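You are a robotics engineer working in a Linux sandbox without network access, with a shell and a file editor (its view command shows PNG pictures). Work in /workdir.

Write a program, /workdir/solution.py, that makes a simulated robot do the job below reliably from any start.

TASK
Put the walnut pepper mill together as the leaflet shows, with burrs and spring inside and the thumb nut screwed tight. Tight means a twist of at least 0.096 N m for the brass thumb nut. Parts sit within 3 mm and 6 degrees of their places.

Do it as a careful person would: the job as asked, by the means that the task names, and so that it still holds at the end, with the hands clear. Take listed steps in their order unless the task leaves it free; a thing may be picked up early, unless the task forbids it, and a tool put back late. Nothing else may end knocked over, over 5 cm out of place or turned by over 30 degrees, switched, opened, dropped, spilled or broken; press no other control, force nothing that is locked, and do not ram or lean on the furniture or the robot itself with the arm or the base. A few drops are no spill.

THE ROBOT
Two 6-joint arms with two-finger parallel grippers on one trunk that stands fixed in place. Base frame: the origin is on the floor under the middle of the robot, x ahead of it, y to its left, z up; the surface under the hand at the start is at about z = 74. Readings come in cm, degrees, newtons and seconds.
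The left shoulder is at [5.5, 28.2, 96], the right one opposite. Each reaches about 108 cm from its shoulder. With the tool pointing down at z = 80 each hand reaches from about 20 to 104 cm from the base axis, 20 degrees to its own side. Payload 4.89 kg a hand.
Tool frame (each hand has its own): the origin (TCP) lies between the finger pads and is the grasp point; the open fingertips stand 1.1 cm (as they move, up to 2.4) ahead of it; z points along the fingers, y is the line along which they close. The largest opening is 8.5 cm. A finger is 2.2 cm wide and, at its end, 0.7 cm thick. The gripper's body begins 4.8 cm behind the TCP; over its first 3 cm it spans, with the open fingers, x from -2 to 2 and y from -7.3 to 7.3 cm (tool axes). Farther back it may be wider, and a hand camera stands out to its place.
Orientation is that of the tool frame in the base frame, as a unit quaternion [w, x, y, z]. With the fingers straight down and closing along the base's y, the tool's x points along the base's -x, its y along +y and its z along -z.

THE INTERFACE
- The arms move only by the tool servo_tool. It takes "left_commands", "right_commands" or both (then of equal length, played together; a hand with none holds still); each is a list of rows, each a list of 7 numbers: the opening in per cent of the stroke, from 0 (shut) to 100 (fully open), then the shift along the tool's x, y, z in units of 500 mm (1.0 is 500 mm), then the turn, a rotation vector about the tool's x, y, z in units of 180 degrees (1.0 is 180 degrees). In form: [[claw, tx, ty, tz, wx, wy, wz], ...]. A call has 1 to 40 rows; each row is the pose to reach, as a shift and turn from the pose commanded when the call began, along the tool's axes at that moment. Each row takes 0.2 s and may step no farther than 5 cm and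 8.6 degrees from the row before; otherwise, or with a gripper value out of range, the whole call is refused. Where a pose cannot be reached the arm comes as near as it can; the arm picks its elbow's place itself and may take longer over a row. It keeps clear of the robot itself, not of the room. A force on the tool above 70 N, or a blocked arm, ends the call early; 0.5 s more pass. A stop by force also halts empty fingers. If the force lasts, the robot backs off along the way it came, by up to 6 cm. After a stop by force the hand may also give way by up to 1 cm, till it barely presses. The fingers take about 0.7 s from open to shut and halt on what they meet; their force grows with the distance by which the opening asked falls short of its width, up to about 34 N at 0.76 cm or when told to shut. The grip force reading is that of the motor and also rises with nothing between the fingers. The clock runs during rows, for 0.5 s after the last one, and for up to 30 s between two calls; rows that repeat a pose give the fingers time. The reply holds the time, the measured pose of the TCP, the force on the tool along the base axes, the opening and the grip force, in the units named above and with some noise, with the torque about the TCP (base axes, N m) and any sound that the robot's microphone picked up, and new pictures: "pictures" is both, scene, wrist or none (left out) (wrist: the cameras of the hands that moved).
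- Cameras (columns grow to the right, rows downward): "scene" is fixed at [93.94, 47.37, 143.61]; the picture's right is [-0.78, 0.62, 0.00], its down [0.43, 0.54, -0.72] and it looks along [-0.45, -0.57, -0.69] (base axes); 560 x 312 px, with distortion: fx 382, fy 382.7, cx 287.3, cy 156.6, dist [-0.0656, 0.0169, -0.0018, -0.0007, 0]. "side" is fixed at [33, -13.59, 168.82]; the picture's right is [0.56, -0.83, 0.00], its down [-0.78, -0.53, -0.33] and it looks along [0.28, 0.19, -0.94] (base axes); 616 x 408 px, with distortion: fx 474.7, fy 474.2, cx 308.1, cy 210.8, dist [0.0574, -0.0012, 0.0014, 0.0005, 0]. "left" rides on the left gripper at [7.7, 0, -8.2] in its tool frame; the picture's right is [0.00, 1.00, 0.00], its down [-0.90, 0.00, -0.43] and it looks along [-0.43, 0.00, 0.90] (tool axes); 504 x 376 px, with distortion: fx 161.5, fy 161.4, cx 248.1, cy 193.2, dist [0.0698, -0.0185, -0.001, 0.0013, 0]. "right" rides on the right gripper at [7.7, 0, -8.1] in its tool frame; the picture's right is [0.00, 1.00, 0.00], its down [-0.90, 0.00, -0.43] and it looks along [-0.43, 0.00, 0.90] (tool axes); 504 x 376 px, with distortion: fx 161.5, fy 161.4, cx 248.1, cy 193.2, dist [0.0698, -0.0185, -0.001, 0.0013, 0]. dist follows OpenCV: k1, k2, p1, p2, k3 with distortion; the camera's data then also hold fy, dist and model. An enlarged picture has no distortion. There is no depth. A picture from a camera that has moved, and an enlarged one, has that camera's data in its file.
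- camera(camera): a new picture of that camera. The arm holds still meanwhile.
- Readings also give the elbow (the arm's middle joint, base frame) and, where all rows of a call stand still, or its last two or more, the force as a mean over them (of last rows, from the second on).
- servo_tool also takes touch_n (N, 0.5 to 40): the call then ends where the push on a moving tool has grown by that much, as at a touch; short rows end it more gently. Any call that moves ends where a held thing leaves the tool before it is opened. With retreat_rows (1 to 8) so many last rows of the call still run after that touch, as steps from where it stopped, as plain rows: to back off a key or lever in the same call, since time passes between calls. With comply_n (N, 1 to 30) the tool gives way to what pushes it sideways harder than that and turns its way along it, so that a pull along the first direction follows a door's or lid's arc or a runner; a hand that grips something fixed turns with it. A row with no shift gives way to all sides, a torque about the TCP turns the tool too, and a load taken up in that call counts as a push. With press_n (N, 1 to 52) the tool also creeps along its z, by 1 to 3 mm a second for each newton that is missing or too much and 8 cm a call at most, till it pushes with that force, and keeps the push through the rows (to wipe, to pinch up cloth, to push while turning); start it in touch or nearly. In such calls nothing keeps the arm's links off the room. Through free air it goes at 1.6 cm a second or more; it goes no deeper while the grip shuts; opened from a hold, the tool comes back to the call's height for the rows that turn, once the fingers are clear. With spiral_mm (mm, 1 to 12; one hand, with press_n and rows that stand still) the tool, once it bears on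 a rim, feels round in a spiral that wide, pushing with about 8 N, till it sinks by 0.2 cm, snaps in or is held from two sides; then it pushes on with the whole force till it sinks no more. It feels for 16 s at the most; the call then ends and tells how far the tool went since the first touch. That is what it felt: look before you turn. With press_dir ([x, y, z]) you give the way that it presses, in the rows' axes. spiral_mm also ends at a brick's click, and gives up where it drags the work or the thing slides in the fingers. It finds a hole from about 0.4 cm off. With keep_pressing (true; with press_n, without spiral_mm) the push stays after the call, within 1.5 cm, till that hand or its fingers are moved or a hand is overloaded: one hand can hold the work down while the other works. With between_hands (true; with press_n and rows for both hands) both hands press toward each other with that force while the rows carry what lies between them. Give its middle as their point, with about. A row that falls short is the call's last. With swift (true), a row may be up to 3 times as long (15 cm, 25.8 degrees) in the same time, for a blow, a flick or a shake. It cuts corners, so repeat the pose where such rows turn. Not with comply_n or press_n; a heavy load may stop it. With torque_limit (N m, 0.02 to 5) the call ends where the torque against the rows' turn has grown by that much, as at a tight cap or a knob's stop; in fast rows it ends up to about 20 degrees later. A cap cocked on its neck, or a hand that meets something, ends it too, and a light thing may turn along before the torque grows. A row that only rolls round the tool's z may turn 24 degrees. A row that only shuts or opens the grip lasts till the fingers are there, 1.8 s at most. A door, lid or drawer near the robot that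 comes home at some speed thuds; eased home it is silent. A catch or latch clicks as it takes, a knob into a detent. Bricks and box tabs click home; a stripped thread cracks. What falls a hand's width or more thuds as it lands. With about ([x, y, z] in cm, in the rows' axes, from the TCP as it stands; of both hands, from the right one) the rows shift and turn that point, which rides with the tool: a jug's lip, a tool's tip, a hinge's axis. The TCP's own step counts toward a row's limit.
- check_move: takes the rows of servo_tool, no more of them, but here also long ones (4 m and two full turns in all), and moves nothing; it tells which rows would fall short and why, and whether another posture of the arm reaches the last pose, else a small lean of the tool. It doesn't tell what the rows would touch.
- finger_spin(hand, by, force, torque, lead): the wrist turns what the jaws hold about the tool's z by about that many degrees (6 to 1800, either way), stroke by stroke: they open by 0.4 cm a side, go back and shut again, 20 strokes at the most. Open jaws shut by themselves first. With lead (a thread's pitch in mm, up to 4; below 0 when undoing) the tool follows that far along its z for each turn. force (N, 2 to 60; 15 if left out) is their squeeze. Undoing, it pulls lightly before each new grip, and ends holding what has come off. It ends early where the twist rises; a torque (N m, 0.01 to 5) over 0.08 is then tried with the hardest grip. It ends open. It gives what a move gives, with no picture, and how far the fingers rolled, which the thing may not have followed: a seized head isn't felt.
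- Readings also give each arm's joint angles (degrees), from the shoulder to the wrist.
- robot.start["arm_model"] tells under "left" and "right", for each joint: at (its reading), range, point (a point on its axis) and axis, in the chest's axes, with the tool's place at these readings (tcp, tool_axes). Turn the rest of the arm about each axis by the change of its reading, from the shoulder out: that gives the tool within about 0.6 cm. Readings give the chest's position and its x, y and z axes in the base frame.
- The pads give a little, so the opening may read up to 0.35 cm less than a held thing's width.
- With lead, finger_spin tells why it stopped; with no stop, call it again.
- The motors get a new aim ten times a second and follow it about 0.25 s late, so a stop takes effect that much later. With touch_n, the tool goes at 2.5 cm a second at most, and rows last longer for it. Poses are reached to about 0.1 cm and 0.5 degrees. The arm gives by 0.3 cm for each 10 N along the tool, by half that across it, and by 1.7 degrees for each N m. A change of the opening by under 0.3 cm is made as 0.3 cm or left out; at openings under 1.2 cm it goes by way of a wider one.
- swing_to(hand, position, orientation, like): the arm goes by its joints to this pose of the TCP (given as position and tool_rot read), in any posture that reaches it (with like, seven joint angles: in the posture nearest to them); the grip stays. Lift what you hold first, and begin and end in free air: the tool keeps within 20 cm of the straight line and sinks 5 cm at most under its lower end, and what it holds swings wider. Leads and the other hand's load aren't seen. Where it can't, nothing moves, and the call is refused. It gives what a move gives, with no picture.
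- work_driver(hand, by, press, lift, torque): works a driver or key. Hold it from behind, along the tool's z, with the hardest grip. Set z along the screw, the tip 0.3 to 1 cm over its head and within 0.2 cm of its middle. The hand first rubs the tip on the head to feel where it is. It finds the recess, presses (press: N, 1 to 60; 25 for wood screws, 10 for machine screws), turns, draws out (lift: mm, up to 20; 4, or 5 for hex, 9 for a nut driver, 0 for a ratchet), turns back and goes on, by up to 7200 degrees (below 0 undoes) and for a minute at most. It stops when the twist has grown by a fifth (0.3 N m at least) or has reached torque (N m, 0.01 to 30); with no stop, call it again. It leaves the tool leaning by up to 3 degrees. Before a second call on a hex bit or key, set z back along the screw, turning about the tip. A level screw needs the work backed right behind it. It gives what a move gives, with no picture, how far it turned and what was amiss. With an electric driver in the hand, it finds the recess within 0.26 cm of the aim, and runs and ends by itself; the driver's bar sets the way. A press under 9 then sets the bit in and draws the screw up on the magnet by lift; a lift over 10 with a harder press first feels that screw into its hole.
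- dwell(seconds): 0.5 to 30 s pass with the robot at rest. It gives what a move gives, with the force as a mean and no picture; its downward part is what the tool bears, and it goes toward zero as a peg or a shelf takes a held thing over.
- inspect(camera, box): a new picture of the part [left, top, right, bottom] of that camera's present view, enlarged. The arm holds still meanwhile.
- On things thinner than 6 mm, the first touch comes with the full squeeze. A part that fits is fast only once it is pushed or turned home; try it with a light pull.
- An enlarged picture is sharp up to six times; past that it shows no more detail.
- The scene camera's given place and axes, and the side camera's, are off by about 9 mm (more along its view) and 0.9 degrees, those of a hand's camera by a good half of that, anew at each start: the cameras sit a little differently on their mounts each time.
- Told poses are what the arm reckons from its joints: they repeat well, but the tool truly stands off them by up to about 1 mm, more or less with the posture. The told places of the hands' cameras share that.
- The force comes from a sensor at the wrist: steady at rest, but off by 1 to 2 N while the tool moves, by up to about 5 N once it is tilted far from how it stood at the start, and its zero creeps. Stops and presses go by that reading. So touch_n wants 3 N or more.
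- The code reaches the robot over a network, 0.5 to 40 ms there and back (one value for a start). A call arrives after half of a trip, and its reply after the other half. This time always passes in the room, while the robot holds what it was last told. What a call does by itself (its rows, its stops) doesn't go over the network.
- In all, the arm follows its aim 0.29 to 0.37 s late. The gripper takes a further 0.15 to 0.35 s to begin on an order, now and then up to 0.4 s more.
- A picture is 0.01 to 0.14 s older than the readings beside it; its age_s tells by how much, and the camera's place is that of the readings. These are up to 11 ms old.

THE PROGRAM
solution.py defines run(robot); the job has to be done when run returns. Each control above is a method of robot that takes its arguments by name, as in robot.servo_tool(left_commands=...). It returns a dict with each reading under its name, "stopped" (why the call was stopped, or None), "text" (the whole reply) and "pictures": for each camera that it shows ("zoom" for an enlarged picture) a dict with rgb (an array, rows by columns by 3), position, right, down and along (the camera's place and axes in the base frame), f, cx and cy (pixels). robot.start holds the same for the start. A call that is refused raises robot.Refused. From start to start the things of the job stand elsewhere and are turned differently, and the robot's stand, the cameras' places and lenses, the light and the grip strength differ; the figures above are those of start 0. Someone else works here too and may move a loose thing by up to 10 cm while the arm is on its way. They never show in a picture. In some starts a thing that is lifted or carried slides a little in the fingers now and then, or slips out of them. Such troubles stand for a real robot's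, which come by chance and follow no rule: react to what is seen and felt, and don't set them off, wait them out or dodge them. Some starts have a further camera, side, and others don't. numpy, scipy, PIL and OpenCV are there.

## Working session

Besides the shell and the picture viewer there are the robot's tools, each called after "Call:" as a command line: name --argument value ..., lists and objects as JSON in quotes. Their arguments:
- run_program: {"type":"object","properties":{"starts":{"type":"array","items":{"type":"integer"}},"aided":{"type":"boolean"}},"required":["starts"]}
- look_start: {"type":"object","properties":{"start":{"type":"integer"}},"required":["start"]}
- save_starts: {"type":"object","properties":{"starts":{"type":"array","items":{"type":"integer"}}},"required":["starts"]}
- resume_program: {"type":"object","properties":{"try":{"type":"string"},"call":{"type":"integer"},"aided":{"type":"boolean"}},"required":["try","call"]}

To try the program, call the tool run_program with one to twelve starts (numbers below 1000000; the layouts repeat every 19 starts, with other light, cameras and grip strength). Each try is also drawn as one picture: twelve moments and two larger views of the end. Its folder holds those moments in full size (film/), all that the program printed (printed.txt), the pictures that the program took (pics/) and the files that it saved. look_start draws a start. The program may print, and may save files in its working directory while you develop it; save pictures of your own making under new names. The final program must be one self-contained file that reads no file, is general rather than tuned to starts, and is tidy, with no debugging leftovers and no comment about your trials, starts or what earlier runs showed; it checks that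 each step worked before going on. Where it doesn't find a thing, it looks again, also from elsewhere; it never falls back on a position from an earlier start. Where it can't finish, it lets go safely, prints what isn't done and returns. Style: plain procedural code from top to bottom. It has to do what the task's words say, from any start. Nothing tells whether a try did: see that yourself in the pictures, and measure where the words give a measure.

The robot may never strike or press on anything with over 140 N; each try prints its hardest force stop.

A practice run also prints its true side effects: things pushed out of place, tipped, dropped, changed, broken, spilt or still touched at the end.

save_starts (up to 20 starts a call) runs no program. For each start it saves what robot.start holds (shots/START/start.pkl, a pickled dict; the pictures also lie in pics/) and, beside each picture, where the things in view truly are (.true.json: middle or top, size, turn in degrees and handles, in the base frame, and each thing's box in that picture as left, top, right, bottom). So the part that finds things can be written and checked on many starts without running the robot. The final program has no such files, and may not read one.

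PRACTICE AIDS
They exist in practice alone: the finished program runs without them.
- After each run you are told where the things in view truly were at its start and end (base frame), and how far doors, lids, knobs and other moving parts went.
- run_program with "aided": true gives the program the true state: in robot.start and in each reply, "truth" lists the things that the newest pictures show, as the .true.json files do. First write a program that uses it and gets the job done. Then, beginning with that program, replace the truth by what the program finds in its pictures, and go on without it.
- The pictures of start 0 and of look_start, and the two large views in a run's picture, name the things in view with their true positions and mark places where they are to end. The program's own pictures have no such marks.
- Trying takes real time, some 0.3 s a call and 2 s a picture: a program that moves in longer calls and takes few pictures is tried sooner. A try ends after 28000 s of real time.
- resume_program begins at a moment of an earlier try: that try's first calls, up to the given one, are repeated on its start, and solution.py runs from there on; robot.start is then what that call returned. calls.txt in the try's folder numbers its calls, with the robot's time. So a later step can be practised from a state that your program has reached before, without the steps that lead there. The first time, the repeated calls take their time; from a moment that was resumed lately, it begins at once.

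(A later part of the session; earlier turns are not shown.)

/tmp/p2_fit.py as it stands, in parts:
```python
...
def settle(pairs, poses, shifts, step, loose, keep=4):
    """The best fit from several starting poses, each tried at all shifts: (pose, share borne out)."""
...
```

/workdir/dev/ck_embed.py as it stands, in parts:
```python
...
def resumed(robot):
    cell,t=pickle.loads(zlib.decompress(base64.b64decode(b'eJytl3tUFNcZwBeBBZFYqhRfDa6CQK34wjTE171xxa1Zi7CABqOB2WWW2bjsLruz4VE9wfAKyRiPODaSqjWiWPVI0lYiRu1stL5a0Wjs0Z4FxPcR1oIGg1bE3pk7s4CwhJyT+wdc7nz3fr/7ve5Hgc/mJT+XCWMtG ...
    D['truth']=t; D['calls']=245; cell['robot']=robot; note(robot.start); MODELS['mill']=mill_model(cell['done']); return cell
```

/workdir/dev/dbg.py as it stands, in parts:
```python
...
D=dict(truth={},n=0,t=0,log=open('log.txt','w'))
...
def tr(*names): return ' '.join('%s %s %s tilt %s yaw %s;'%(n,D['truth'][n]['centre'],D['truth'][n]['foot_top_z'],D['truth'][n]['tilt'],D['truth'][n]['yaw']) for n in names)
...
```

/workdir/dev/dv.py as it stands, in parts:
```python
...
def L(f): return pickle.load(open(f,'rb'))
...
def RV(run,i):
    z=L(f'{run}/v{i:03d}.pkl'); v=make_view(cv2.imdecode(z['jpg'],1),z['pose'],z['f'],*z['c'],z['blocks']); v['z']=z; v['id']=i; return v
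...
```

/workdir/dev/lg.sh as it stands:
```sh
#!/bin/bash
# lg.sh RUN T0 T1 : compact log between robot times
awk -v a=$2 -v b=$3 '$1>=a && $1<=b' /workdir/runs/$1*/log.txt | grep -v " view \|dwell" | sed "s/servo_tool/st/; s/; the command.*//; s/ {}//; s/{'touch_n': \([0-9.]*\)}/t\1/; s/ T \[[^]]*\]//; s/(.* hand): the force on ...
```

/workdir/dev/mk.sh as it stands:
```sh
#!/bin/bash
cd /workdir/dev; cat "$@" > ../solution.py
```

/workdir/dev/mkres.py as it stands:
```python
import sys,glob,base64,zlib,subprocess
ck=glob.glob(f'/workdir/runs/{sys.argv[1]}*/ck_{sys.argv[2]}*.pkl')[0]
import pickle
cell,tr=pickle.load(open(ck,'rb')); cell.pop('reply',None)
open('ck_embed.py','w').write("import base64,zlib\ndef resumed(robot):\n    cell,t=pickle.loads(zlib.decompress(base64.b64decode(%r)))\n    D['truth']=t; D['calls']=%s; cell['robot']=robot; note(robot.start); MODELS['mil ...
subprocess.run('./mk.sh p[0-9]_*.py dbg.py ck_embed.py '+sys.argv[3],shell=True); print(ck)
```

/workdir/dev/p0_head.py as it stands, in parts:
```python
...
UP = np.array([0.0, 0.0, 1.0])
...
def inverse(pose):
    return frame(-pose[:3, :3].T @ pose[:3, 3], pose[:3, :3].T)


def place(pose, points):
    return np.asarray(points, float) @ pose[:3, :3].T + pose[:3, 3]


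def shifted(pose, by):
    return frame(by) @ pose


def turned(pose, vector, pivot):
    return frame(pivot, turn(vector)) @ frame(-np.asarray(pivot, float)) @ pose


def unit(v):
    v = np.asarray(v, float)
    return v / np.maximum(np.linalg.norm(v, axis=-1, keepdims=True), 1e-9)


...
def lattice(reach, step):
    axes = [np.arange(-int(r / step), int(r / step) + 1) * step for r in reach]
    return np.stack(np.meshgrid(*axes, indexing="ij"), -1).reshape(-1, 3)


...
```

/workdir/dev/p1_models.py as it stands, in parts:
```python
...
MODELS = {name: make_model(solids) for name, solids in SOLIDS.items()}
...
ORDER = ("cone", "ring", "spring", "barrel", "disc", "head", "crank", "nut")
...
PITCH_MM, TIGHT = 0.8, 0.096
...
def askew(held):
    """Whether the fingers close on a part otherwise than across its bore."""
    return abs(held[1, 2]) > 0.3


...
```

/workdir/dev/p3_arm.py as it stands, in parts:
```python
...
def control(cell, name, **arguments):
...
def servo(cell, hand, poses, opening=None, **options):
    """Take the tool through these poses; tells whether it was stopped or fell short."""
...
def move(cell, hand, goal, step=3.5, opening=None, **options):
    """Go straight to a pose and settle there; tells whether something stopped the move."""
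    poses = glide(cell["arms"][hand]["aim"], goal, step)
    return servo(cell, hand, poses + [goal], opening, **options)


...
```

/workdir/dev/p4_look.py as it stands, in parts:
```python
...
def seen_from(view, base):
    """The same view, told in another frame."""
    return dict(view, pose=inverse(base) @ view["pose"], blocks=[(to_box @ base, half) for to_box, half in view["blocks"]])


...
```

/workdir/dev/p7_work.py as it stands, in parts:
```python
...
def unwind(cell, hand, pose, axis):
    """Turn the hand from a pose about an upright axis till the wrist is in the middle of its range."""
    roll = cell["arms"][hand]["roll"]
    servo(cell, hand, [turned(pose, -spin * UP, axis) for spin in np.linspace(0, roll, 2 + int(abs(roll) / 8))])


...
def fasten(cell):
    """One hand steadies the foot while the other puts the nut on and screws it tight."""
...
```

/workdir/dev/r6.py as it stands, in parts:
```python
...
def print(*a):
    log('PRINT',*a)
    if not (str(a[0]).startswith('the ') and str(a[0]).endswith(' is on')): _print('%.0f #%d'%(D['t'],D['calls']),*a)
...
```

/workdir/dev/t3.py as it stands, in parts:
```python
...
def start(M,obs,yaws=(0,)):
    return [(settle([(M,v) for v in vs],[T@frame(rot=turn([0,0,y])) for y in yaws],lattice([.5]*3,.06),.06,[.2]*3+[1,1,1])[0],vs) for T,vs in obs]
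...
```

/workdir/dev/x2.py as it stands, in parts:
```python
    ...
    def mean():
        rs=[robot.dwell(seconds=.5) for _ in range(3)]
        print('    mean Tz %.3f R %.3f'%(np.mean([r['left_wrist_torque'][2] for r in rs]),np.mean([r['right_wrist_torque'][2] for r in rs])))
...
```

View /workdir/pics/s.png

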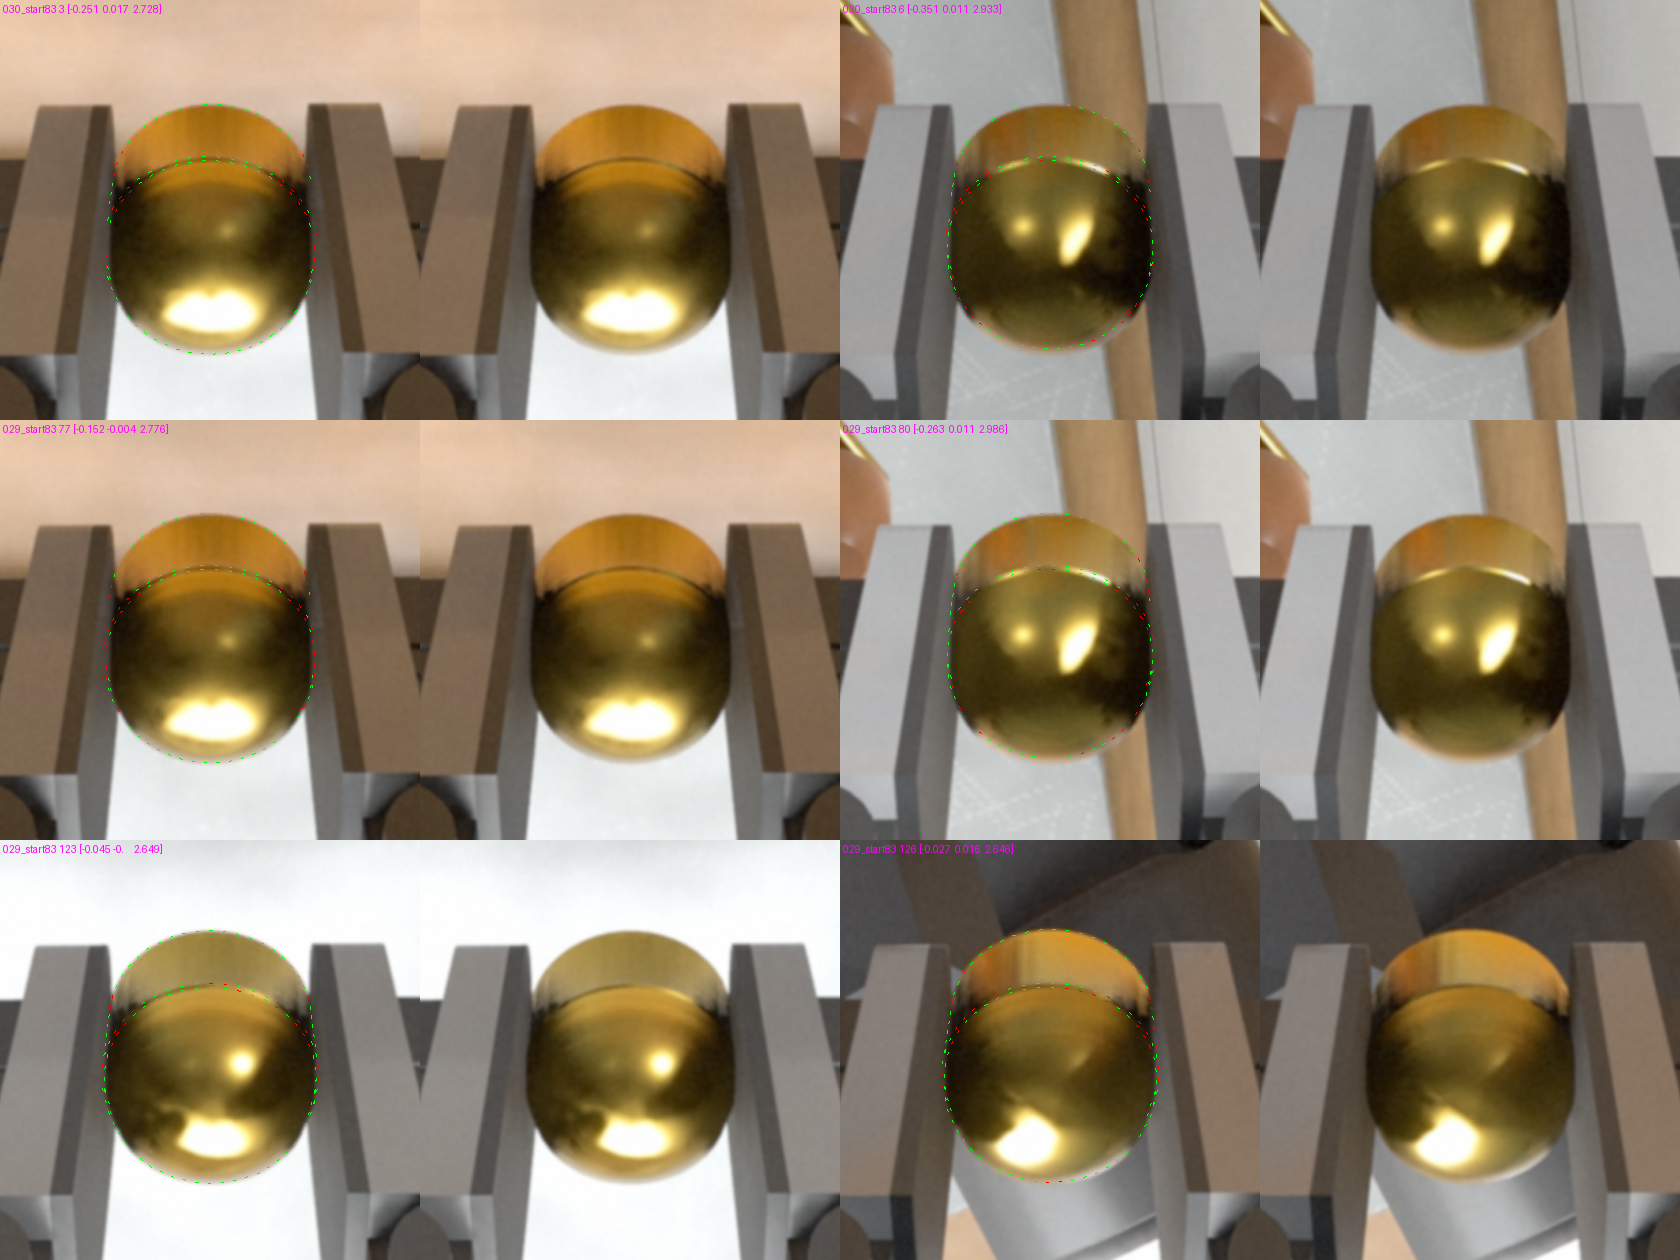

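```bash
cd /workdir/dev; cat t56.py; cat > t59.py <<'E'
from dv import *
rows=[]
for run in sorted(glob.glob('../runs/02[789]_start*'))+['../runs/030_start83']:
    if not os.path.exists(run+'/fits.pkl'): continue
    F={}
    for nm,vs,pose,q in L(run+'/fits.pkl'):
        if isinstance(nm,str) and len(vs)==1 and vs[0][0] is not None and np.linalg.norm(pose[:3,3])<12: F.setdefault((nm,vs[0][0]),[]).append((pose,q))
    for (nm,i),f in F.items():
        if len(f)!=2 or not os.path.exists(f'{run}/v{i:03d}.pkl'): continue
        z=L(f'{run}/v{i:03d}.pkl')
        if not z['load'] or nm not in z['truth']: continue
        t=z['truth'][nm]; near,wide=f
        pose=wide[0] if wide[1]>near[1]+(0.15 if nm=='spring' else .07) else near[0]
        rows.append(dict(run=run[8:],name=nm,i=i,prior=z['load'][1],near=near,wide=wide,pose=pose,tool=z['tool'],lens=z['lens'],t=t,width=z['width']))
pickle.dump(rows,open('inhand.pkl','wb')); print(len(rows))
for r in rows:
    if r['name']!='nut': continue
    m=MODELS['nut']['middle']; tr=place(inverse(r['tool']),r['t']['centre'])
    print(r['run'],r['i'],'prior',place(r['prior'],m).round(2),'fit',place(r['pose'],m).round(2),'true',tr.round(2),'tilt',r['t']['tilt'])
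E
OMP_NUM_THREADS=1 python t59.py
```

```text
from dv import *
run,name=sys.argv[1],sys.argv[2]; a,b=int(sys.argv[3]),int(sys.argv[4])
for i in range(a,b+1):
    f='../runs/%s/v%03d.pkl'%(run,i)
    if os.path.exists(f):
        z=L(f); t=z['truth'][name]; print(i,z['hand'],z['tool'][:3,3],'w',z['width'],t['centre'],t['foot_top_z'],'tilt',t['tilt'],'yaw',t['yaw'])
579
027_start58 113 prior [0.  0.  1.7] fit [-0.15 -0.    1.8 ] true [-0.05 -0.05  1.69] tilt 0
027_start58 116 prior [-0.15 -0.    1.8 ] fit [-0.17 -0.    1.83] true [-0.06  0.11  1.61] tilt 1
027_start59 93 prior [0.  0.  1.7] fit [-0.22 -0.02  1.99] true [-0.17  0.01  1.73] tilt 2
027_start59 96 prior [-0.22 -0.02  1.99] fit [-0.06  0.01  1.75] true [-0.07 -0.    1.74] tilt 1
027_start60 108 prior [0.  0.  1.7] fit [-0.08  0.    1.87] true [-0.06  0.02  1.82] tilt 0
027_start60 111 prior [-0.08  0.    1.87] fit [-0.14  0.01  1.98] true [-0.    0.01  1.78] tilt 0
027_start61 113 prior [0.  0.  1.7] fit [-0.31 -0.01  1.66] true [-0.23  0.01  1.45] tilt 0
027_start61 116 prior [-0.31 -0.01  1.66] fit [-0.58 -0.03  1.79] true [-0.21  0.05  1.24] tilt 0
027_start61 131 prior [0.  0.  1.7] fit [-0.16 -0.01  1.6 ] true [-0.12  0.05  1.55] tilt 1
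027_start61 134 prior [-0.16 -0.01  1.6 ] fit [-0.17 -0.03  2.26] true [-0.16  0.11  2.14] tilt 2
027_start63 109 prior [0.  0.  1.7] fit [-0.11  0.01  1.8 ] true [-0.07 -0.08  1.76] tilt 0
027_start63 112 prior [-0.11  0.01  1.8 ] fit [-0.08 -0.    1.74] true [-0.12 -0.02  1.73] tilt 1
027_start64 125 prior [0.  0.  1.7] fit [ 0.11 -0.    1.97] true [0.16 0.02 1.83] tilt 0
027_start64 128 prior [ 0.11 -0.    1.97] fit [0.1  0.   2.01] true [0.14 0.09 1.83] tilt 1
027_start65 80 prior [0.  0.  1.7] fit [-0.18 -0.    1.87] true [-0.17  0.09  1.77] tilt 0
027_start65 83 prior [-0.18 -0.    1.87] fit [-0.2  -0.01  1.92] true [-0.16  0.17  1.76] tilt 0
027_start66 80 prior [0.  0.  1.7] fit [-0.   -0.01  1.87] true [0.15 0.14 1.73] tilt 0
027_start66 83 prior [-0.   -0.01  1.87] fit [0.14 0.   1.66] true [0.16 0.01 1.73] tilt 1
027_start81 175 prior [-0.03  0.    2.03] fit [-0.03  0.    2.06] true [-0.07 -0.01  2.04] tilt 166
027_start81 178 prior [ 0.01 -0.    2.04] fit [-0.11 -0.01  2.22] true [-0.08 -0.    2.29] tilt 89
027_start81 181 prior [0.  0.  1.7] fit [ 0.04 -0.01  1.65] true [0.11 0.03 1.71] tilt 0
027_start81 184 prior [ 0.04 -0.01  1.65] fit [0.   0.   1.74] true [ 0.11 -0.03  1.66] tilt 0
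028_start100 110 prior [-0.06  0.    2.15] fit [-0.05 -0.01  2.26] true [-0.04 -0.03  2.25] tilt 166
028_start100 113 prior [-0.01 -0.    2.02] fit [ 0.16 -0.01  1.93] true [0.08 0.06 2.05] tilt 90
028_start100 116 prior [ 0.  -0.   1.7] fit [-0.02 -0.    1.78] true [-0.07 -0.01  1.74] tilt 0
028_start100 119 prior [-0.02 -0.    1.78] fit [ 0.03 -0.    1.71] true [0.01 0.01 1.79] tilt 3
028_start62 128 prior [-0.03 -0.    2.16] fit [-0.12 -0.01  2.47] true [-0.19  0.03  2.42] tilt 165
028_start62 146 prior [-0.05 -0.    2.02] fit [-0.02 -0.    1.96] true [-0.04  0.05  1.99] tilt 166
028_start62 149 prior [ 0.25 -0.    1.89] fit [0.06 0.02 2.05] true [0.1  0.06 1.89] tilt 90
028_start62 152 prior [0.  0.  1.7] fit [-0.12  0.01  1.78] true [-0.15  0.01  1.62] tilt 0
028_start62 155 prior [-0.12  0.01  1.78] fit [-0.11  0.01  1.8 ] true [-0.07  0.06  1.6 ] tilt 0
028_start67 80 prior [0.  0.  1.7] fit [-0.11 -0.01  1.82] true [-0.1  -0.04  1.76] tilt 0
028_start67 83 prior [-0.11 -0.01  1.82] fit [-0.09 -0.    1.81] true [-0.08 -0.04  1.79] tilt 0
028_start68 114 prior [-0.  -0.   1.7] fit [-0.17 -0.    1.97] true [-0.08  0.01  1.89] tilt 0
028_start68 132 prior [ 0.02 -0.    2.01] fit [-0.22 -0.01  2.38] true [ 0.02 -0.09  2.  ] tilt 86
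028_start68 149 prior [-0.14  0.    1.98] fit [-0.22 -0.    2.09] true [-0.39 -0.    2.12] tilt 90
028_start68 167 prior [ 0.09 -0.    1.98] fit [ 0.2  -0.    2.07] true [-0.1  -0.03  2.16] tilt 86
028_start68 170 prior [-0.   0.   1.7] fit [0.35 0.   2.31] true [ 0.39 -0.05  2.25] tilt 0
028_start68 173 prior [0.35 0.   2.31] fit [0.32 0.   2.35] true [ 0.32 -0.05  2.2 ] tilt 3
028_start69 85 prior [-0.  -0.   1.7] fit [-0.09  0.01  1.94] true [-0.03 -0.    1.8 ] tilt 0
028_start69 88 prior [-0.09  0.01  1.94] fit [ 0.03 -0.01  1.74] true [0.06 0.   1.77] tilt 1
028_start70 112 prior [-0.   0.   1.7] fit [ 0.02 -0.01  1.8 ] true [-0.04 -0.04  1.83] tilt 4
028_start70 115 prior [ 0.02 -0.01  1.8 ] fit [-0.12 -0.01  1.87] true [0.06 0.06 1.67] tilt 4
028_start71 93 prior [0.  0.  1.7] fit [-0.14  0.    1.71] true [-0.09 -0.05  1.68] tilt 0
028_start71 110 prior [0.  0.  1.7] fit [-0.08  0.    1.73] true [ 0.   -0.07  1.67] tilt 0
028_start71 113 prior [-0.08  0.    1.73] fit [-0.04  0.    1.68] true [ 0.04 -0.04  1.66] tilt 0
028_start72 77 prior [-0.   0.   1.7] fit [-0.11 -0.    1.77] true [-0.21 -0.03  1.7 ] tilt 0
028_start72 80 prior [-0.11 -0.    1.77] fit [-0.13 -0.01  1.82] true [-0.13  0.01  1.73] tilt 0
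028_start73 96 prior [-0.  -0.   1.7] fit [-0.19 -0.01  1.95] true [-0.17 -0.01  1.77] tilt 0
028_start73 99 prior [-0.19 -0.01  1.95] fit [-0.19 -0.01  1.97] true [-0.12 -0.07  1.81] tilt 0
028_start74 77 prior [-0.  -0.   1.7] fit [-0.04  0.    1.65] true [-0.04 -0.04  1.6 ] tilt 0
028_start74 80 prior [-0.04  0.    1.65] fit [-0.   0.   1.6] true [ 0.   -0.06  1.6 ] tilt 3
028_start75 80 prior [-0.   0.   1.7] fit [-0.22 -0.01  2.1 ] true [-0.22 -0.01  1.9 ] tilt 0
028_start75 83 prior [-0.22 -0.01  2.1 ] fit [-0.19 -0.    2.06] true [-0.21  0.03  1.91] tilt 1
028_start76 77 prior [0.51 0.   1.73] fit [0.47 0.   1.86] true [0.5  0.04 1.86] tilt 0
028_start76 80 prior [ 0.  -0.   1.7] fit [ 0.   -0.    1.75] true [0.02 0.06 1.81] tilt 0
028_start76 83 prior [ 0.   -0.    1.75] fit [ 0.01 -0.    1.75] true [-0.05  0.02  1.79] tilt 0
029_start119 80 prior [-0.03 -0.    2.04] fit [-0.19  0.    1.89] true [-0.17  0.08  1.91] tilt 166
029_start119 83 prior [ 0.25 -0.    1.89] fit [0.17 0.   2.06] true [ 0.27 -0.04  1.9 ] tilt 90
029_start119 86 prior [-0.  -0.   1.7] fit [-0.02 -0.01  1.75] true [-0.15  0.02  1.69] tilt 0
029_start119 89 prior [-0.02 -0.01  1.75] fit [-0.01 -0.01  1.72] true [-0.09  0.07  1.71] tilt 3
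029_start77 80 prior [-0.   0.   1.7] fit [-0.13  0.    1.84] true [-0.08 -0.    1.66] tilt 0
029_start77 83 prior [-0.13  0.    1.84] fit [-0.08 -0.    1.8 ] true [-0.07 -0.06  1.7 ] tilt 0
029_start78 80 prior [-0.  -0.   1.7] fit [-0.13  0.    1.98] true [0.01 0.01 1.77] tilt 0
029_start78 83 prior [-0.13  0.    1.98] fit [-0.18 -0.01  2.05] true [-0.05  0.01  1.74] tilt 0
029_start79 103 prior [-0.  -0.   1.7] fit [-0.06  0.    1.73] true [-0.02 -0.06  1.7 ] tilt 0
029_start79 106 prior [-0.06  0.    1.73] fit [-0.03 -0.01  1.67] true [ 0.01 -0.02  1.73] tilt 0
029_start80 77 prior [ 0.  -0.   1.7] fit [-0.22 -0.01  1.97] true [-0.15  0.    1.69] tilt 0
029_start80 80 prior [-0.22 -0.01  1.97] fit [-0.14  0.    1.86] true [-0.08 -0.02  1.7 ] tilt 0
029_start83 77 prior [ 0.  -0.   1.7] fit [-0.15  0.    1.87] true [-0.17  0.01  1.85] tilt 0
029_start83 80 prior [-0.15  0.    1.87] fit [-0.25 -0.    2.05] true [-0.14  0.11  1.83] tilt 1
029_start83 120 prior [-0.13 -0.    2.  ] fit [-0.46  0.    2.21] true [-0.32  0.14  1.98] tilt 88
029_start83 123 prior [0.  0.  1.7] fit [-0.03  0.    1.72] true [0.01 0.01 1.66] tilt 0
029_start83 126 prior [-0.03  0.    1.72] fit [-0.05 -0.    1.8 ] true [-0.07 -0.03  1.73] tilt 0
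029_start84 77 prior [ 0.  -0.   1.7] fit [-0.15 -0.    1.73] true [-0.19 -0.04  1.64] tilt 0
029_start84 80 prior [-0.15 -0.    1.73] fit [-0.09 -0.    1.63] true [-0.04 -0.04  1.62] tilt 0
029_start85 77 prior [0.  0.  1.7] fit [0.01 0.02 1.69] true [-0.04 -0.13  1.63] tilt 2
029_start85 80 prior [0.01 0.02 1.69] fit [0.02 0.01 1.67] true [-0.09 -0.06  1.6 ] tilt 3
029_start86 80 prior [0.  0.  1.7] fit [-0.12 -0.    1.69] true [-0.1   0.01  1.6 ] tilt 0
029_start86 83 prior [-0.12 -0.    1.69] fit [-0.14 -0.    1.73] true [-0.1  -0.01  1.64] tilt 0
029_start87 87 prior [0.  0.  1.7] fit [-0.07 -0.01  1.9 ] true [-0.02  0.03  1.71] tilt 0
029_start87 90 prior [-0.07 -0.01  1.9 ] fit [-0.01  0.    1.79] true [-0.05  0.05  1.7 ] tilt 1
029_start89 96 prior [0.  0.  1.7] fit [-0.06  0.01  1.81] true [-0.02 -0.03  1.67] tilt 0
029_start89 99 prior [-0.06  0.01  1.81] fit [0.02 0.   1.68] true [-0.02 -0.04  1.66] tilt 0
029_start94 213 prior [-0.   0.   1.7] fit [-0.35  0.01  2.14] true [-0.29  0.06  1.97] tilt 0
029_start94 216 prior [-0.35  0.01  2.14] fit [-0.36  0.01  2.16] true [-0.31  0.07  1.94] tilt 1
030_start83 3 prior [0.  0.  1.7] fit [-0.24  0.    1.81] true [-0.28  0.    1.73] tilt 0
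030_start83 6 prior [-0.24  0.    1.81] fit [-0.34  0.    2.  ] true [-0.3   0.06  1.69] tilt 0
```

```bash
cd /workdir/dev; cat > rx.py <<'E'
def T(cell,hand,tag):
    r=control(cell,'servo_tool',**{hand+'_commands':[[0,0,0,0,0,0,0]]*3},pictures='wrist')
    _print(tag,'tcp',cell['arms'][hand]['pose'][:3,3],'F',r[hand+'_ft_force'],'Tz',r[hand+'_wrist_torque'][2],'roll',cell['arms'][hand]['roll'],tr('nut'),D['truth']['foot']['centre'])
def roll(cell,hand,by,press):
    arm=cell['arms'][hand]; nut=(arm['pose']@arm['load'][1])[:3,3]
    servo(cell,hand,[shifted(turned(arm['aim'],-s*UP,nut),-(press+s/3600*PITCH_MM)*UP) for s in np.linspace(0,by,2+int(by/8))])
def pull(cell,hand):
    arm=cell['arms'][hand]; z=arm['pose'][2,3]
    s=move(cell,hand,shifted(arm['aim'],.4*UP),.1,touch_n=3.5)
    _print('pull stopped',s,'rose %.2f'%(arm['pose'][2,3]-z)); T(cell,hand,'pulled'); return s
def down(cell,hand):
    arm=cell['arms'][hand]; move(cell,hand,shifted(arm['aim'],-1.0*UP),.1,touch_n=4); T(cell,hand,'touched')
def screw_down(cell,hand):
    arm=cell['arms'][hand]
    T(cell,hand,'first touch')
    unwind(cell,hand,arm['aim'],(arm['pose']@arm['load'][1])[:3,3]); unwind(cell,hand,arm['aim'],(arm['pose']@arm['load'][1])[:3,3]); T(cell,hand,'unwound')
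    roll(cell,hand,120,.1); T(cell,hand,'rolled'); pull(cell,hand)
    unwind(cell,hand,arm['aim'],(arm['pose']@arm['load'][1])[:3,3]); T(cell,hand,'unwound')
    e=(np.array(D['truth']['foot']['centre'])-D['truth']['nut']['centre'])*[1,1,0]
    move(cell,hand,shifted(arm['aim'],e+.2*UP)); T(cell,hand,'centred'); down(cell,hand)
    if not pull(cell,hand): down(cell,hand)
    for by in (30,30,40,50):
        roll(cell,hand,by,.1); T(cell,hand,'rolled %d'%by)
        pull(cell,hand); down(cell,hand)
    raise SystemExit
def run(robot):
    cell=resumed(robot)
    try: fasten(cell)
    except SystemExit: pass
E
python mkres.py 029_start83 nut_245 rx.py
```

```text
/workdir/runs/029_start83/ck_nut_245.pkl
```

Call:
resume_program --try "029_start83" --call 245 --aided true

```text
start 83: the program crashed; ended at 596 s after 30 calls; force stops 0; side effects: pm foot is still touched; pm barrel is still touched; pm nut is still touched; picture: runs/031_start83/film.png
truly, at the start (base frame, cm): mill foot middle [76.2, 4.6, 82.6], turned 22.0 degrees; white cone burr middle [49.8, -13.1, 74.8], turned -70.0 degrees; grey ring burr middle [58.7, -8.6, 76.1], turned -114.0 degrees; steel spring middle [78.2, -10.8, 76.4], turned 86.0 degrees; walnut barrel middle [59.8, 10.9, 79.6], turned 165.0 degrees; brass bearing disc middle [76.7, -28.6, 75.7], turned -76.0 degrees; walnut mill head middle [71.0, -5.7, 76.4], turned -170.0 degrees; brass crank middle [57.3, -21.7, 76.3], turned 0.0 degrees; brass thumb nut middle [50.1, -0.9, 74.9], turned -71.0 degrees; grey plastic board middle [65.8, -12.0, 74.6], turned -90.0 degrees; pepper mill leaflet middle [91.4, -14.2, 87.3], turned -90.0 degrees; herb rub tin middle [38.8, 51.5, 75.2], turned -79.0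 degrees
truly, at the end (base frame, cm): mill foot middle [76.0, 4.7, 82.6], turned 23.0 degrees; walnut barrel middle [76.0, 4.7, 81.0], turned 130.0 degrees; brass bearing disc middle [75.9, 4.7, 85.3], turned -173.0 degrees; walnut mill head middle [75.9, 4.7, 87.0], turned 169.0 degrees; brass crank middle [76.9, 2.4, 89.3], turned -67.0 degrees; brass thumb nut middle [75.9, 4.7, 90.6], turned -170.0 degrees; grey plastic board middle [65.8, -12.0, 74.6], turned -90.0 degrees; pepper mill leaflet middle [91.4, -14.2, 87.3], turned -90.0 degrees
truly, parts that move: brown gift box right inner wall turns from 90 (shut) to 0 (open) degrees: -0 at the start, -0 to -0 on the way, -0 at the end; brown gift box right wall top turns from 90 (shut) to 0 (open) degrees: -0 at the start, -0 to -0 on the way, -0 at the end; brown gift box right back ear turns from 90 (shut) to 0 (open) degrees: 0 at the start, 0 to 0 on the way, 0 at the end; brown gift box right outer wall turns from 90 (shut) to 0 (open) degrees: -0 at the start, -0 to -0 on the way, -0 at the end; brown gift box right lid wing turns from 90 (shut) to 0 (open) degrees: 0 at the start, 0 to 0 on the way, 0 at the end; brown gift box right front ear turns from 90 (shut) to 0 (open) degrees: -0 at the start, -0 to -0 on the way, -0 at the end; brown gift box back wall turns from 90 (shut) to 0 (open) degrees: -0 at the start, -0 to -0 on the way, -0 at the end
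Traceback (most recent call last):
  File "solution.py", line 1905, in run
    try: fasten(cell)
         ~~~~~~^^^^^^
  File "solution.py", line 1706, in fasten
    screw_down(cell, hand)
    ~~~~~~~~~~^^^^^^^^^^^^
  File "solution.py", line 1892, in screw_down
    T(cell,hand,'first touch')
    ~^^^^^^^^^^^^^^^^^^^^^^^^^
  File "solution.py", line 1880, in T
    _print(tag,'tcp',cell['arms'][hand]['pose'][:3,3],'F',r[hand+'_ft_force'],'Tz',r[hand+'_wrist_torque'][2],'roll',cell['arms'][hand]['roll'],tr('nut'),D['truth']['foot']['centre'])
    ^^^^^^
NameError: name '_print' is not defined. Did you mean: 'print'?
```

```bash
cd /workdir/dev; sed -i 's/_print(/print(/' rx.py; python mkres.py 029_start83 nut_245 rx.py
```

```text
/workdir/runs/029_start83/ck_nut_245.pkl
```

Call:
resume_program --try "029_start83" --call 245 --aided true

```text
start 83: the program ran to its end; ended at 663 s after 72 calls; force stops 0; side effects: pm foot is still touched; pm barrel is still touched; pm nut is still touched; picture: runs/032_start83/film.png
truly, at the start (base frame, cm): mill foot middle [76.2, 4.6, 82.6], turned 22.0 degrees; white cone burr middle [49.8, -13.1, 74.8], turned -70.0 degrees; grey ring burr middle [58.7, -8.6, 76.1], turned -114.0 degrees; steel spring middle [78.2, -10.8, 76.4], turned 86.0 degrees; walnut barrel middle [59.8, 10.9, 79.6], turned 165.0 degrees; brass bearing disc middle [76.7, -28.6, 75.7], turned -76.0 degrees; walnut mill head middle [71.0, -5.7, 76.4], turned -170.0 degrees; brass crank middle [57.3, -21.7, 76.3], turned 0.0 degrees; brass thumb nut middle [50.1, -0.9, 74.9], turned -71.0 degrees; grey plastic board middle [65.8, -12.0, 74.6], turned -90.0 degrees; pepper mill leaflet middle [91.4, -14.2, 87.3],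 turned -90.0 degrees; herb rub tin middle [38.8, 51.5, 75.2], turned -79.0 degrees
truly, at the end (base frame, cm): mill foot middle [76.0, 4.7, 82.6], turned 27.0 degrees; walnut barrel middle [75.9, 4.7, 81.0], turned 130.0 degrees; brass bearing disc middle [75.9, 4.7, 85.3], turned -173.0 degrees; walnut mill head middle [75.9, 4.6, 87.0], turned 168.0 degrees; brass crank middle [77.0, 2.5, 89.3], turned -63.0 degrees; brass thumb nut middle [76.0, 4.7, 90.5], turned 45.0 degrees; grey plastic board middle [65.8, -12.0, 74.6], turned -90.0 degrees; pepper mill leaflet middle [91.4, -14.2, 87.3], turned -90.0 degrees
truly, parts that move: brown gift box right inner wall turns from 90 (shut) to 0 (open) degrees: -0 at the start, -0 to -0 on the way, -0 at the end; brown gift box right wall top turns from 90 (shut) to 0 (open) degrees: -0 at the start, -0 to -0 on the way, -0 at the end; brown gift box right back ear turns from 90 (shut) to 0 (open) degrees: 0 at the start, 0 to 0 on the way, 0 at the end; brown gift box right outer wall turns from 90 (shut) to 0 (open) degrees: -0 at the start, -0 to -0 on the way, -0 at the end; brown gift box right lid wing turns from 90 (shut) to 0 (open) degrees: 0 at the start, 0 to 0 on the way, 0 at the end; brown gift box right front ear turns from 90 (shut) to 0 (open) degrees: -0 at the start, -0 to -0 on the way, -0 at the end; brown gift box back wall turns from 90 (shut) to 0 (open) degrees: -0 at the start, -0 to -0 on the way, -0 at the end
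z -0.01 roll -0.8 nut [75.9, 4.9, 90.6] [89.6, 91.5] tilt 1 yaw -164.0; [75.9, 4.8, 82.6]
centred tcp [75.66  4.73 92.52] F [0.3, -0.7, -0.3] Tz -0.02 roll -0.7 nut [75.9, 4.8, 90.7] [89.8, 91.7] tilt 1 yaw -164.0; [76.0, 4.7, 82.6]
touched tcp [75.65  4.7  92.36] F [0.2, -0.5, 0.4] Tz -0.01 roll -0.7 nut [75.9, 4.8, 90.6] [89.6, 91.5] tilt 1 yaw -164.0; [76.0, 4.7, 82.6]
pull stopped False rose 0.36
pulled tcp [75.65  4.71 92.71] F [1.1, 0.1, -0.1] Tz -0.01 roll -0.7 nut [76.0, 4.8, 90.9] [89.9, 91.9] tilt 1 yaw -164.0; [76.0, 4.7, 82.6]
touched tcp [75.65  4.66 92.35] F [0.5, -0.9, 0.7] Tz 0.0 roll -0.7 nut [76.0, 4.7, 90.6] [89.6, 91.5] tilt 1 yaw -164.0; [76.0, 4.7, 82.6]
rolled 30 tcp [75.64  4.83 92.34] F [0.0, -1.4, 2.4] Tz 0.01 roll -30.5 nut [76.0, 4.8, 90.5] [89.6, 91.5] tilt 0 yaw 166.0; [76.0, 4.7, 82.6]
pull stopped True rose 0.00
pulled tcp [75.63  4.82 92.34] F [0.3, -1.0, -0.3] Tz 0.0 roll -30.3 nut [76.0, 4.8, 90.5] [89.6, 91.5] tilt 0 yaw 166.0; [76.0, 4.7, 82.6]
touched tcp [75.64  4.8  92.34] F [0.0, -0.7, 0.0] Tz 0.01 roll -30.3 nut [76.0, 4.7, 90.5] [89.6, 91.5] tilt 0 yaw 166.0; [76.0, 4.7, 82.6]
rolled 30 tcp [75.7   4.89 92.32] F [0.0, -0.5, 2.6] Tz 0.01 roll -60.4 nut [76.0, 4.7, 90.5] [89.6, 91.5] tilt 0 yaw 135.0; [76.0, 4.7, 82.6]
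pull stopped True rose 0.01
pulled tcp [75.72  4.88 92.33] F [-0.2, -0.6, -0.3] Tz -0.01 roll -60.3 nut [76.0, 4.7, 90.5] [89.6, 91.5] tilt 0 yaw 136.0; [76.0, 4.7, 82.6]
touched tcp [75.72  4.87 92.33] F [-0.4, -0.4, -0.2] Tz 0.01 roll -60.3 nut [76.0, 4.7, 90.5] [89.6, 91.5] tilt 0 yaw 136.0; [76.0, 4.7, 82.6]
rolled 40 tcp [75.89  4.97 92.32] F [0.7, -0.3, 2.9] Tz 0.02 roll -100.1 nut [76.0, 4.7, 90.5] [89.6, 91.5] tilt 0 yaw 95.0; [76.0, 4.7, 82.6]
pull stopped True rose 0.00
pulled tcp [75.9   4.97 92.32] F [0.3, -0.2, 0.1] Tz -0.01 roll -100.0 nut [76.0, 4.7, 90.5] [89.6, 91.5] tilt 0 yaw 96.0; [76.0, 4.7, 82.6]
touched tcp [75.9   4.97 92.32] F [0.2, -0.1, 0.2] Tz 0.0 roll -100.0 nut [76.0, 4.7, 90.5] [89.6, 91.5] tilt 0 yaw 96.0; [76.0, 4.7, 82.6]
rolled 50 tcp [76.12  4.92 92.33] F [1.9, -0.3, 2.2] Tz 0.02 roll -150.2 nut [75.9, 4.7, 90.5] [89.6, 91.5] tilt 0 yaw 45.0; [75.9, 4.7, 82.6]
pull stopped True rose 0.00
pulled tcp [76.13  4.92 92.33] F [1.0, -0.1, -0.4] Tz 0.01 roll -150.0 nut [75.9, 4.7, 90.5] [89.6, 91.5] tilt 0 yaw 45.0; [76.0, 4.7, 82.6]
touched tcp [76.13  4.92 92.33] F [0.6, -0.2, -0.2] Tz 0.01 roll -150.0 nut [76.0, 4.7, 90.5] [89.6, 91.5] tilt 0 yaw 45.0; [76.0, 4.7, 82.6]
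```

```bash
head -12 /workdir/runs/032_start83/printed.txt; cd /workdir/dev; ./lg.sh 032_start83 580 625 170
```

```text
first touch tcp [75.97  4.92 92.4 ] F [1.7, -0.5, -0.2] Tz 0.01 roll -122.5 nut [76.0, 4.7, 90.6] [89.6, 91.5] tilt 0 yaw -169.0; [76.0, 4.7, 82.6]
unwound tcp [75.69  4.64 92.37] F [0.9, -1.2, 0.3] Tz -0.05 roll -0.1 nut [76.0, 4.7, 90.5] [89.6, 91.5] tilt 0 yaw -163.0; [76.0, 4.7, 82.6]
rolled tcp [75.94  5.02 92.31] F [2.5, -1.0, 2.1] Tz 0.01 roll -119.7 nut [75.9, 4.7, 90.5] [89.6, 91.5] tilt 0 yaw 77.0; [75.9, 4.7, 82.6]
pull stopped True rose 0.00
pulled tcp [75.93  5.07 92.32] F [1.5, -0.9, -0.2] Tz 0.02 roll -119.7 nut [75.9, 4.8, 90.5] [89.6, 91.5] tilt 0 yaw 77.0; [75.9, 4.7, 82.6]
unwound tcp [75.6   4.83 92.4 ] F [0.9, -1.2, -0.2] Tz -0.01 roll -0.8 nut [75.9, 4.9, 90.6] [89.6, 91.5] tilt 1 yaw -164.0; [75.9, 4.8, 82.6]
centred tcp [75.66  4.73 92.52] F [0.3, -0.7, -0.3] Tz -0.02 roll -0.7 nut [75.9, 4.8, 90.7] [89.8, 91.7] tilt 1 yaw -164.0; [76.0, 4.7, 82.6]
touched tcp [75.65  4.7  92.36] F [0.2, -0.5, 0.4] Tz -0.01 roll -0.7 nut [75.9, 4.8, 90.6] [89.6, 91.5] tilt 1 yaw -164.0; [76.0, 4.7, 82.6]
pull stopped False rose 0.36
pulled tcp [75.65  4.71 92.71] F [1.1, 0.1, -0.1] Tz -0.01 roll -0.7 nut [76.0, 4.8, 90.9] [89.9, 91.9] tilt 1 yaw -164.0; [76.0, 4.7, 82.6]
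touched tcp [75.65  4.66 92.35] F [0.5, -0.9, 0.7] Tz 0.0 roll -0.7 nut [76.0, 4.7, 90.6] [89.6, 91.5] tilt 1 yaw -164.0; [76.0, 4.7, 82.6]
rolled 30 tcp [75.64  4.83 92.34] F [0.0, -1.4, 2.4] Tz 0.01 roll -30.5 nut [76.0, 4.8, 90.5] [89.6, 91.5] tilt 0 yaw 166.0; [76.0, 4.7, 82.6]
581.8 #264 st right 16 [70.04  2.06 94.8 ] F [0.0, 0.2, 0.0] w 1.96 j7 122.0  
583.4 #266 st right 4 [80.68  0.63 94.83] F [0.1, -0.2, -0.1] w 1.96 j7 118.1  
583.4    fit ['mill'] [4, 5] 0.39 [75.85  4.71 75.17] z [-0. -0.  1.] yaw -67.7
583.4    fit ['nut'] [6] 0.53 [-0.33  0.    3.  ] z [ 0.02 -0.   -1.  ] yaw 179.6
583.4    fit ['nut'] [6] 0.57 [-0.35  0.01  2.99] z [ 0.04 -0.01 -1.  ] yaw 178.5
585.9 #269 st right 1 [80.69  0.63 94.99] F [0.6, 0.1, -0.3] w 1.96 j7 118.1  
587.0 #270 st right 2 [75.93  5.05 94.98] F [0.8, 0.0, -0.3] w 1.96 j7 122.6  
588.2 #271 st right 3 [75.92  5.03 93.38] F [0.5, 0.2, 0.5] w 1.96 j7 122.5  
589.5 #272 st right 3 [75.92  5.03 93.35] F [0.0, 0.6, -0.2] w 1.96 j7 122.5  
590.7 #273 st right 3 [75.96  4.89 93.32] F [1.1, -0.4, -0.2] w 1.96 j7 122.4  
592.0 #274 st right 3 [75.99  4.98 93.28] F [0.3, -0.3, -0.5] w 1.96 j7 122.5  
594.8 #275 st right 14 t4 [75.97  4.93 92.4 ] F [1.8, -0.6, 0.2] w 1.96 j7 122.5 stopped in row 12 TOUCH
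596.1 #276 st right 3 {'pictures': 'wrist'} [75.97  4.92 92.4 ] F [1.7, -0.5, -0.2] w 1.96 j7 122.5  
600.1 #277 st right 17 [75.69  4.63 92.37] F [0.9, -1.4, 0.4] w 1.96 j7 0.0  
601.2 #278 st right 2 [75.69  4.64 92.37] F [1.0, -1.4, 0.6] w 1.96 j7 0.1  
602.4 #279 st right 3 {'pictures': 'wrist'} [75.69  4.64 92.37] F [0.9, -1.2, 0.3] w 1.96 j7 0.1  
606.5 #280 st right 17 [75.95  5.02 92.32] F [2.7, -1.1, 2.0] w 1.96 j7 119.8  
607.7 #281 st right 3 {'pictures': 'wrist'} [75.94  5.02 92.31] F [2.5, -1.0, 2.1] w 1.96 j7 119.7  
609.3 #282 st right 6 t3.5 [75.96  5.01 92.31] F [1.6, -0.4, -1.0] w 1.96 j7 119.7 stopped in row 5 TOUCH
610.5 #283 st right 3 {'pictures': 'wrist'} [75.93  5.07 92.32] F [1.5, -0.9, -0.2] w 1.96 j7 119.7  
614.4 #284 st right 16 [75.6   4.84 92.4 ] F [0.9, -1.4, -0.2] w 1.96 j7 0.7  
615.6 #285 st right 3 {'pictures': 'wrist'} [75.6   4.83 92.4 ] F [0.9, -1.2, -0.2] w 1.96 j7 0.8  
616.7 #286 st right 2 [75.66  4.73 92.52] F [0.4, -0.8, -0.5] w 1.96 j7 0.7  
617.9 #287 st right 3 {'pictures': 'wrist'} [75.66  4.73 92.52] F [0.3, -0.7, -0.3] w 1.96 j7 0.7  
619.6 #288 st right 12 t4 [75.65  4.7  92.36] F [0.4, -0.3, 0.7] w 1.96 j7 0.7 stopped in row 6 TOUCH
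620.9 #289 st right 3 {'pictures': 'wrist'} [75.65  4.7  92.36] F [0.2, -0.5, 0.4] w 1.96 j7 0.7  
622.7 #290 st right 6 t3.5 [75.65  4.71 92.72] F [0.9, 0.1, -0.1] w 1.96 j7 0.7  
624.0 #291 st right 3 {'pictures': 'wrist'} [75.65  4.71 92.71] F [1.1, 0.1, -0.1] w 1.96 j7 0.7  
```

```bash
cd /workdir/dev; cat > t60.py <<'E'
from dv import *
R=L('inhand.pkl')
for nm in ORDER:
    rs=[r for r in R if r['name']==nm and r['t']['tilt']<12 and not askew(r['prior']) and nm!='crank']
    if not rs: continue
    m=MODELS[nm]['middle']
    first=[];second=[]
    for k,r in enumerate(rs):
        is2=k>0 and rs[k-1]['run']==r['run'] and np.allclose(rs[k-1]['pose'],r['prior'])
        rot=r['tool'][:3,:3]
        tr=place(inverse(r['tool']),r['t']['centre']); f=place(r['pose'],m); p=place(r['prior'],m)
        # express along: horizontal-x, vertical
        hx=unit(rot[:,0]*[1,1,0])@rot; up=UP@rot
        los=unit(f-r['lens'][:3,3]); perp=unit(np.cross(los,[0,1,0]))
        e=[(f-tr)@hx,(f-tr)@up,(p-tr)@hx,(p-tr)@up,(f-p)@los,(f-p)@perp]
        (second if is2 else first).append(e)
    for tag,a in (('1st',first),('2nd',second)):
        a=np.array(a); print(nm,tag,len(a),'fit-true x %.2f±%.2f up %.2f±%.2f | prior-true x %.2f±%.2f up %.2f±%.2f | step los %.2f±%.2f perp %.2f±%.2f'%tuple(np.c_[a.mean(0),a.std(0)].ravel()),'perp>.05:',(np.abs(a[:,5])>.05).sum())
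E
OMP_NUM_THREADS=1 python t60.py; python - <<'E'
import pickle,glob
f=glob.glob('/workdir/shots/*/start.pkl')[0]; s=pickle.load(open(f,'rb')); print(s['arm_model']['left']['range'])
E
```

```text
cone 1st 39 fit-true x -0.00±0.06 up -0.05±0.06 | prior-true x 0.03±0.08 up 0.00±0.05 | step los 0.06±0.08 perp 0.01±0.04 perp>.05: 10
cone 2nd 34 fit-true x -0.01±0.06 up -0.03±0.08 | prior-true x -0.01±0.06 up -0.03±0.09 | step los 0.01±0.07 perp 0.00±0.02 perp>.05: 2
ring 1st 34 fit-true x 0.02±0.05 up -0.09±0.05 | prior-true x 0.00±0.08 up -0.01±0.07 | step los 0.07±0.06 perp -0.03±0.06 perp>.05: 13
ring 2nd 28 fit-true x -0.00±0.04 up -0.08±0.06 | prior-true x 0.00±0.04 up -0.08±0.06 | step los 0.00±0.01 perp 0.00±0.01 perp>.05: 0
spring 1st 34 fit-true x -0.01±0.05 up -0.03±0.06 | prior-true x -0.05±0.09 up -0.05±0.04 | step los -0.03±0.06 perp -0.03±0.07 perp>.05: 15
spring 2nd 33 fit-true x -0.01±0.06 up -0.03±0.07 | prior-true x -0.00±0.05 up -0.03±0.07 | step los 0.01±0.02 perp 0.01±0.02 perp>.05: 3
barrel 1st 34 fit-true x -0.02±0.04 up -0.13±0.05 | prior-true x 0.04±0.08 up -0.00±0.06 | step los 0.13±0.07 perp -0.02±0.05 perp>.05: 15
barrel 2nd 34 fit-true x -0.02±0.05 up -0.10±0.07 | prior-true x -0.03±0.06 up -0.09±0.12 | step los 0.01±0.08 perp -0.01±0.04 perp>.05: 2
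disc 1st 36 fit-true x -0.03±0.04 up -0.12±0.07 | prior-true x 0.02±0.11 up -0.01±0.06 | step los 0.12±0.06 perp -0.02±0.07 perp>.05: 15
disc 2nd 33 fit-true x -0.05±0.05 up -0.12±0.06 | prior-true x -0.05±0.05 up -0.13±0.06 | step los -0.01±0.03 perp -0.00±0.01 perp>.05: 1
head 1st 34 fit-true x 0.03±0.04 up 0.03±0.07 | prior-true x 0.02±0.10 up 0.02±0.06 | step los -0.01±0.07 perp -0.00±0.06 perp>.05: 13
head 2nd 33 fit-true x 0.02±0.05 up 0.04±0.05 | prior-true x 0.02±0.05 up 0.06±0.15 | step los 0.01±0.12 perp -0.02±0.08 perp>.05: 2
nut 1st 39 fit-true x -0.02±0.06 up -0.09±0.08 | prior-true x 0.07±0.13 up 0.04±0.13 | step los 0.16±0.13 perp -0.01±0.13 perp>.05: 16
nut 2nd 36 fit-true x -0.04±0.08 up -0.11±0.13 | prior-true x -0.04±0.06 up -0.10±0.14 | step los 0.01±0.15 perp -0.01±0.07 perp>.05: 3
[[-170.0, 170.0], [-95.0, 112.0], [0.0, 0.0], [2.0, 164.0], [-66.0, 273.0], [-170.0, 170.0], [-175.0, 175.0]]
```

```bash
cd /workdir/dev; cat > t61.py <<'E'
from dv import *
R=[r for r in L('inhand.pkl') if r['name']=='nut' and r['t']['tilt']<12 and abs(r['prior'][2,2])>.95]
model=MODELS['nut']; m=model['middle']
V={(r['run'],r['i']):seen_from(RV('../runs/'+r['run'],r['i']),r['tool']) for r in R}
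for depth,marg in ((.25,.07),(.08,.07),(.08,.12),(.04,.12),(.04,.16)):
    E=[];last=None;W=0
    for k,r in enumerate(R):
        is2=k>0 and R[k-1]['run']==r['run'] and np.allclose(R[k-1]['pose'],r['prior'])
        held=last if is2 else r['prior']; pairs=[(model,V[r['run'],r['i']])]
        near = settle(pairs, [held], lattice([0.25, 0.15, depth], 0.05), 0.05, [0.3, 0.15, depth, 0.5, 0.5, 4])
        wide=r['wide']; w=wide[1]>near[1]+marg; W+=w
        last=wide[0] if w else near[0]
        e=place(last,m)-place(inverse(r['tool']),r['t']['centre'])
        if is2: E.append(e)
    E=np.array(E); print(depth,marg,'wide',W,'mean',E.mean(0),'rms',np.sqrt((E**2).mean(0)),'worst x',np.sort(np.abs(E[:,0]))[-4:],'z',np.sort(np.abs(E[:,2]))[-4:])
E
OMP_NUM_THREADS=1 python t61.py
```

```text
0.25 0.07 wide 9 mean [-0.036 -0.017  0.108] rms [0.09  0.064 0.166] worst x [0.13  0.134 0.171 0.365] z [0.219 0.304 0.307 0.556]
0.08 0.07 wide 8 mean [-0.038 -0.017  0.114] rms [0.082 0.063 0.155] worst x [0.113 0.122 0.141 0.327] z [0.219 0.22  0.251 0.506]
0.08 0.12 wide 5 mean [-0.041 -0.017  0.118] rms [0.083 0.063 0.157] worst x [0.112 0.122 0.141 0.327] z [0.219 0.22  0.251 0.506]
0.04 0.12 wide 7 mean [-0.019 -0.016  0.081] rms [0.078 0.062 0.13 ] worst x [0.105 0.111 0.15  0.321] z [0.178 0.184 0.232 0.497]
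0.04 0.16 wide 5 mean [-0.014 -0.016  0.073] rms [0.074 0.063 0.125] worst x [0.097 0.105 0.111 0.321] z [0.178 0.184 0.232 0.497]
```

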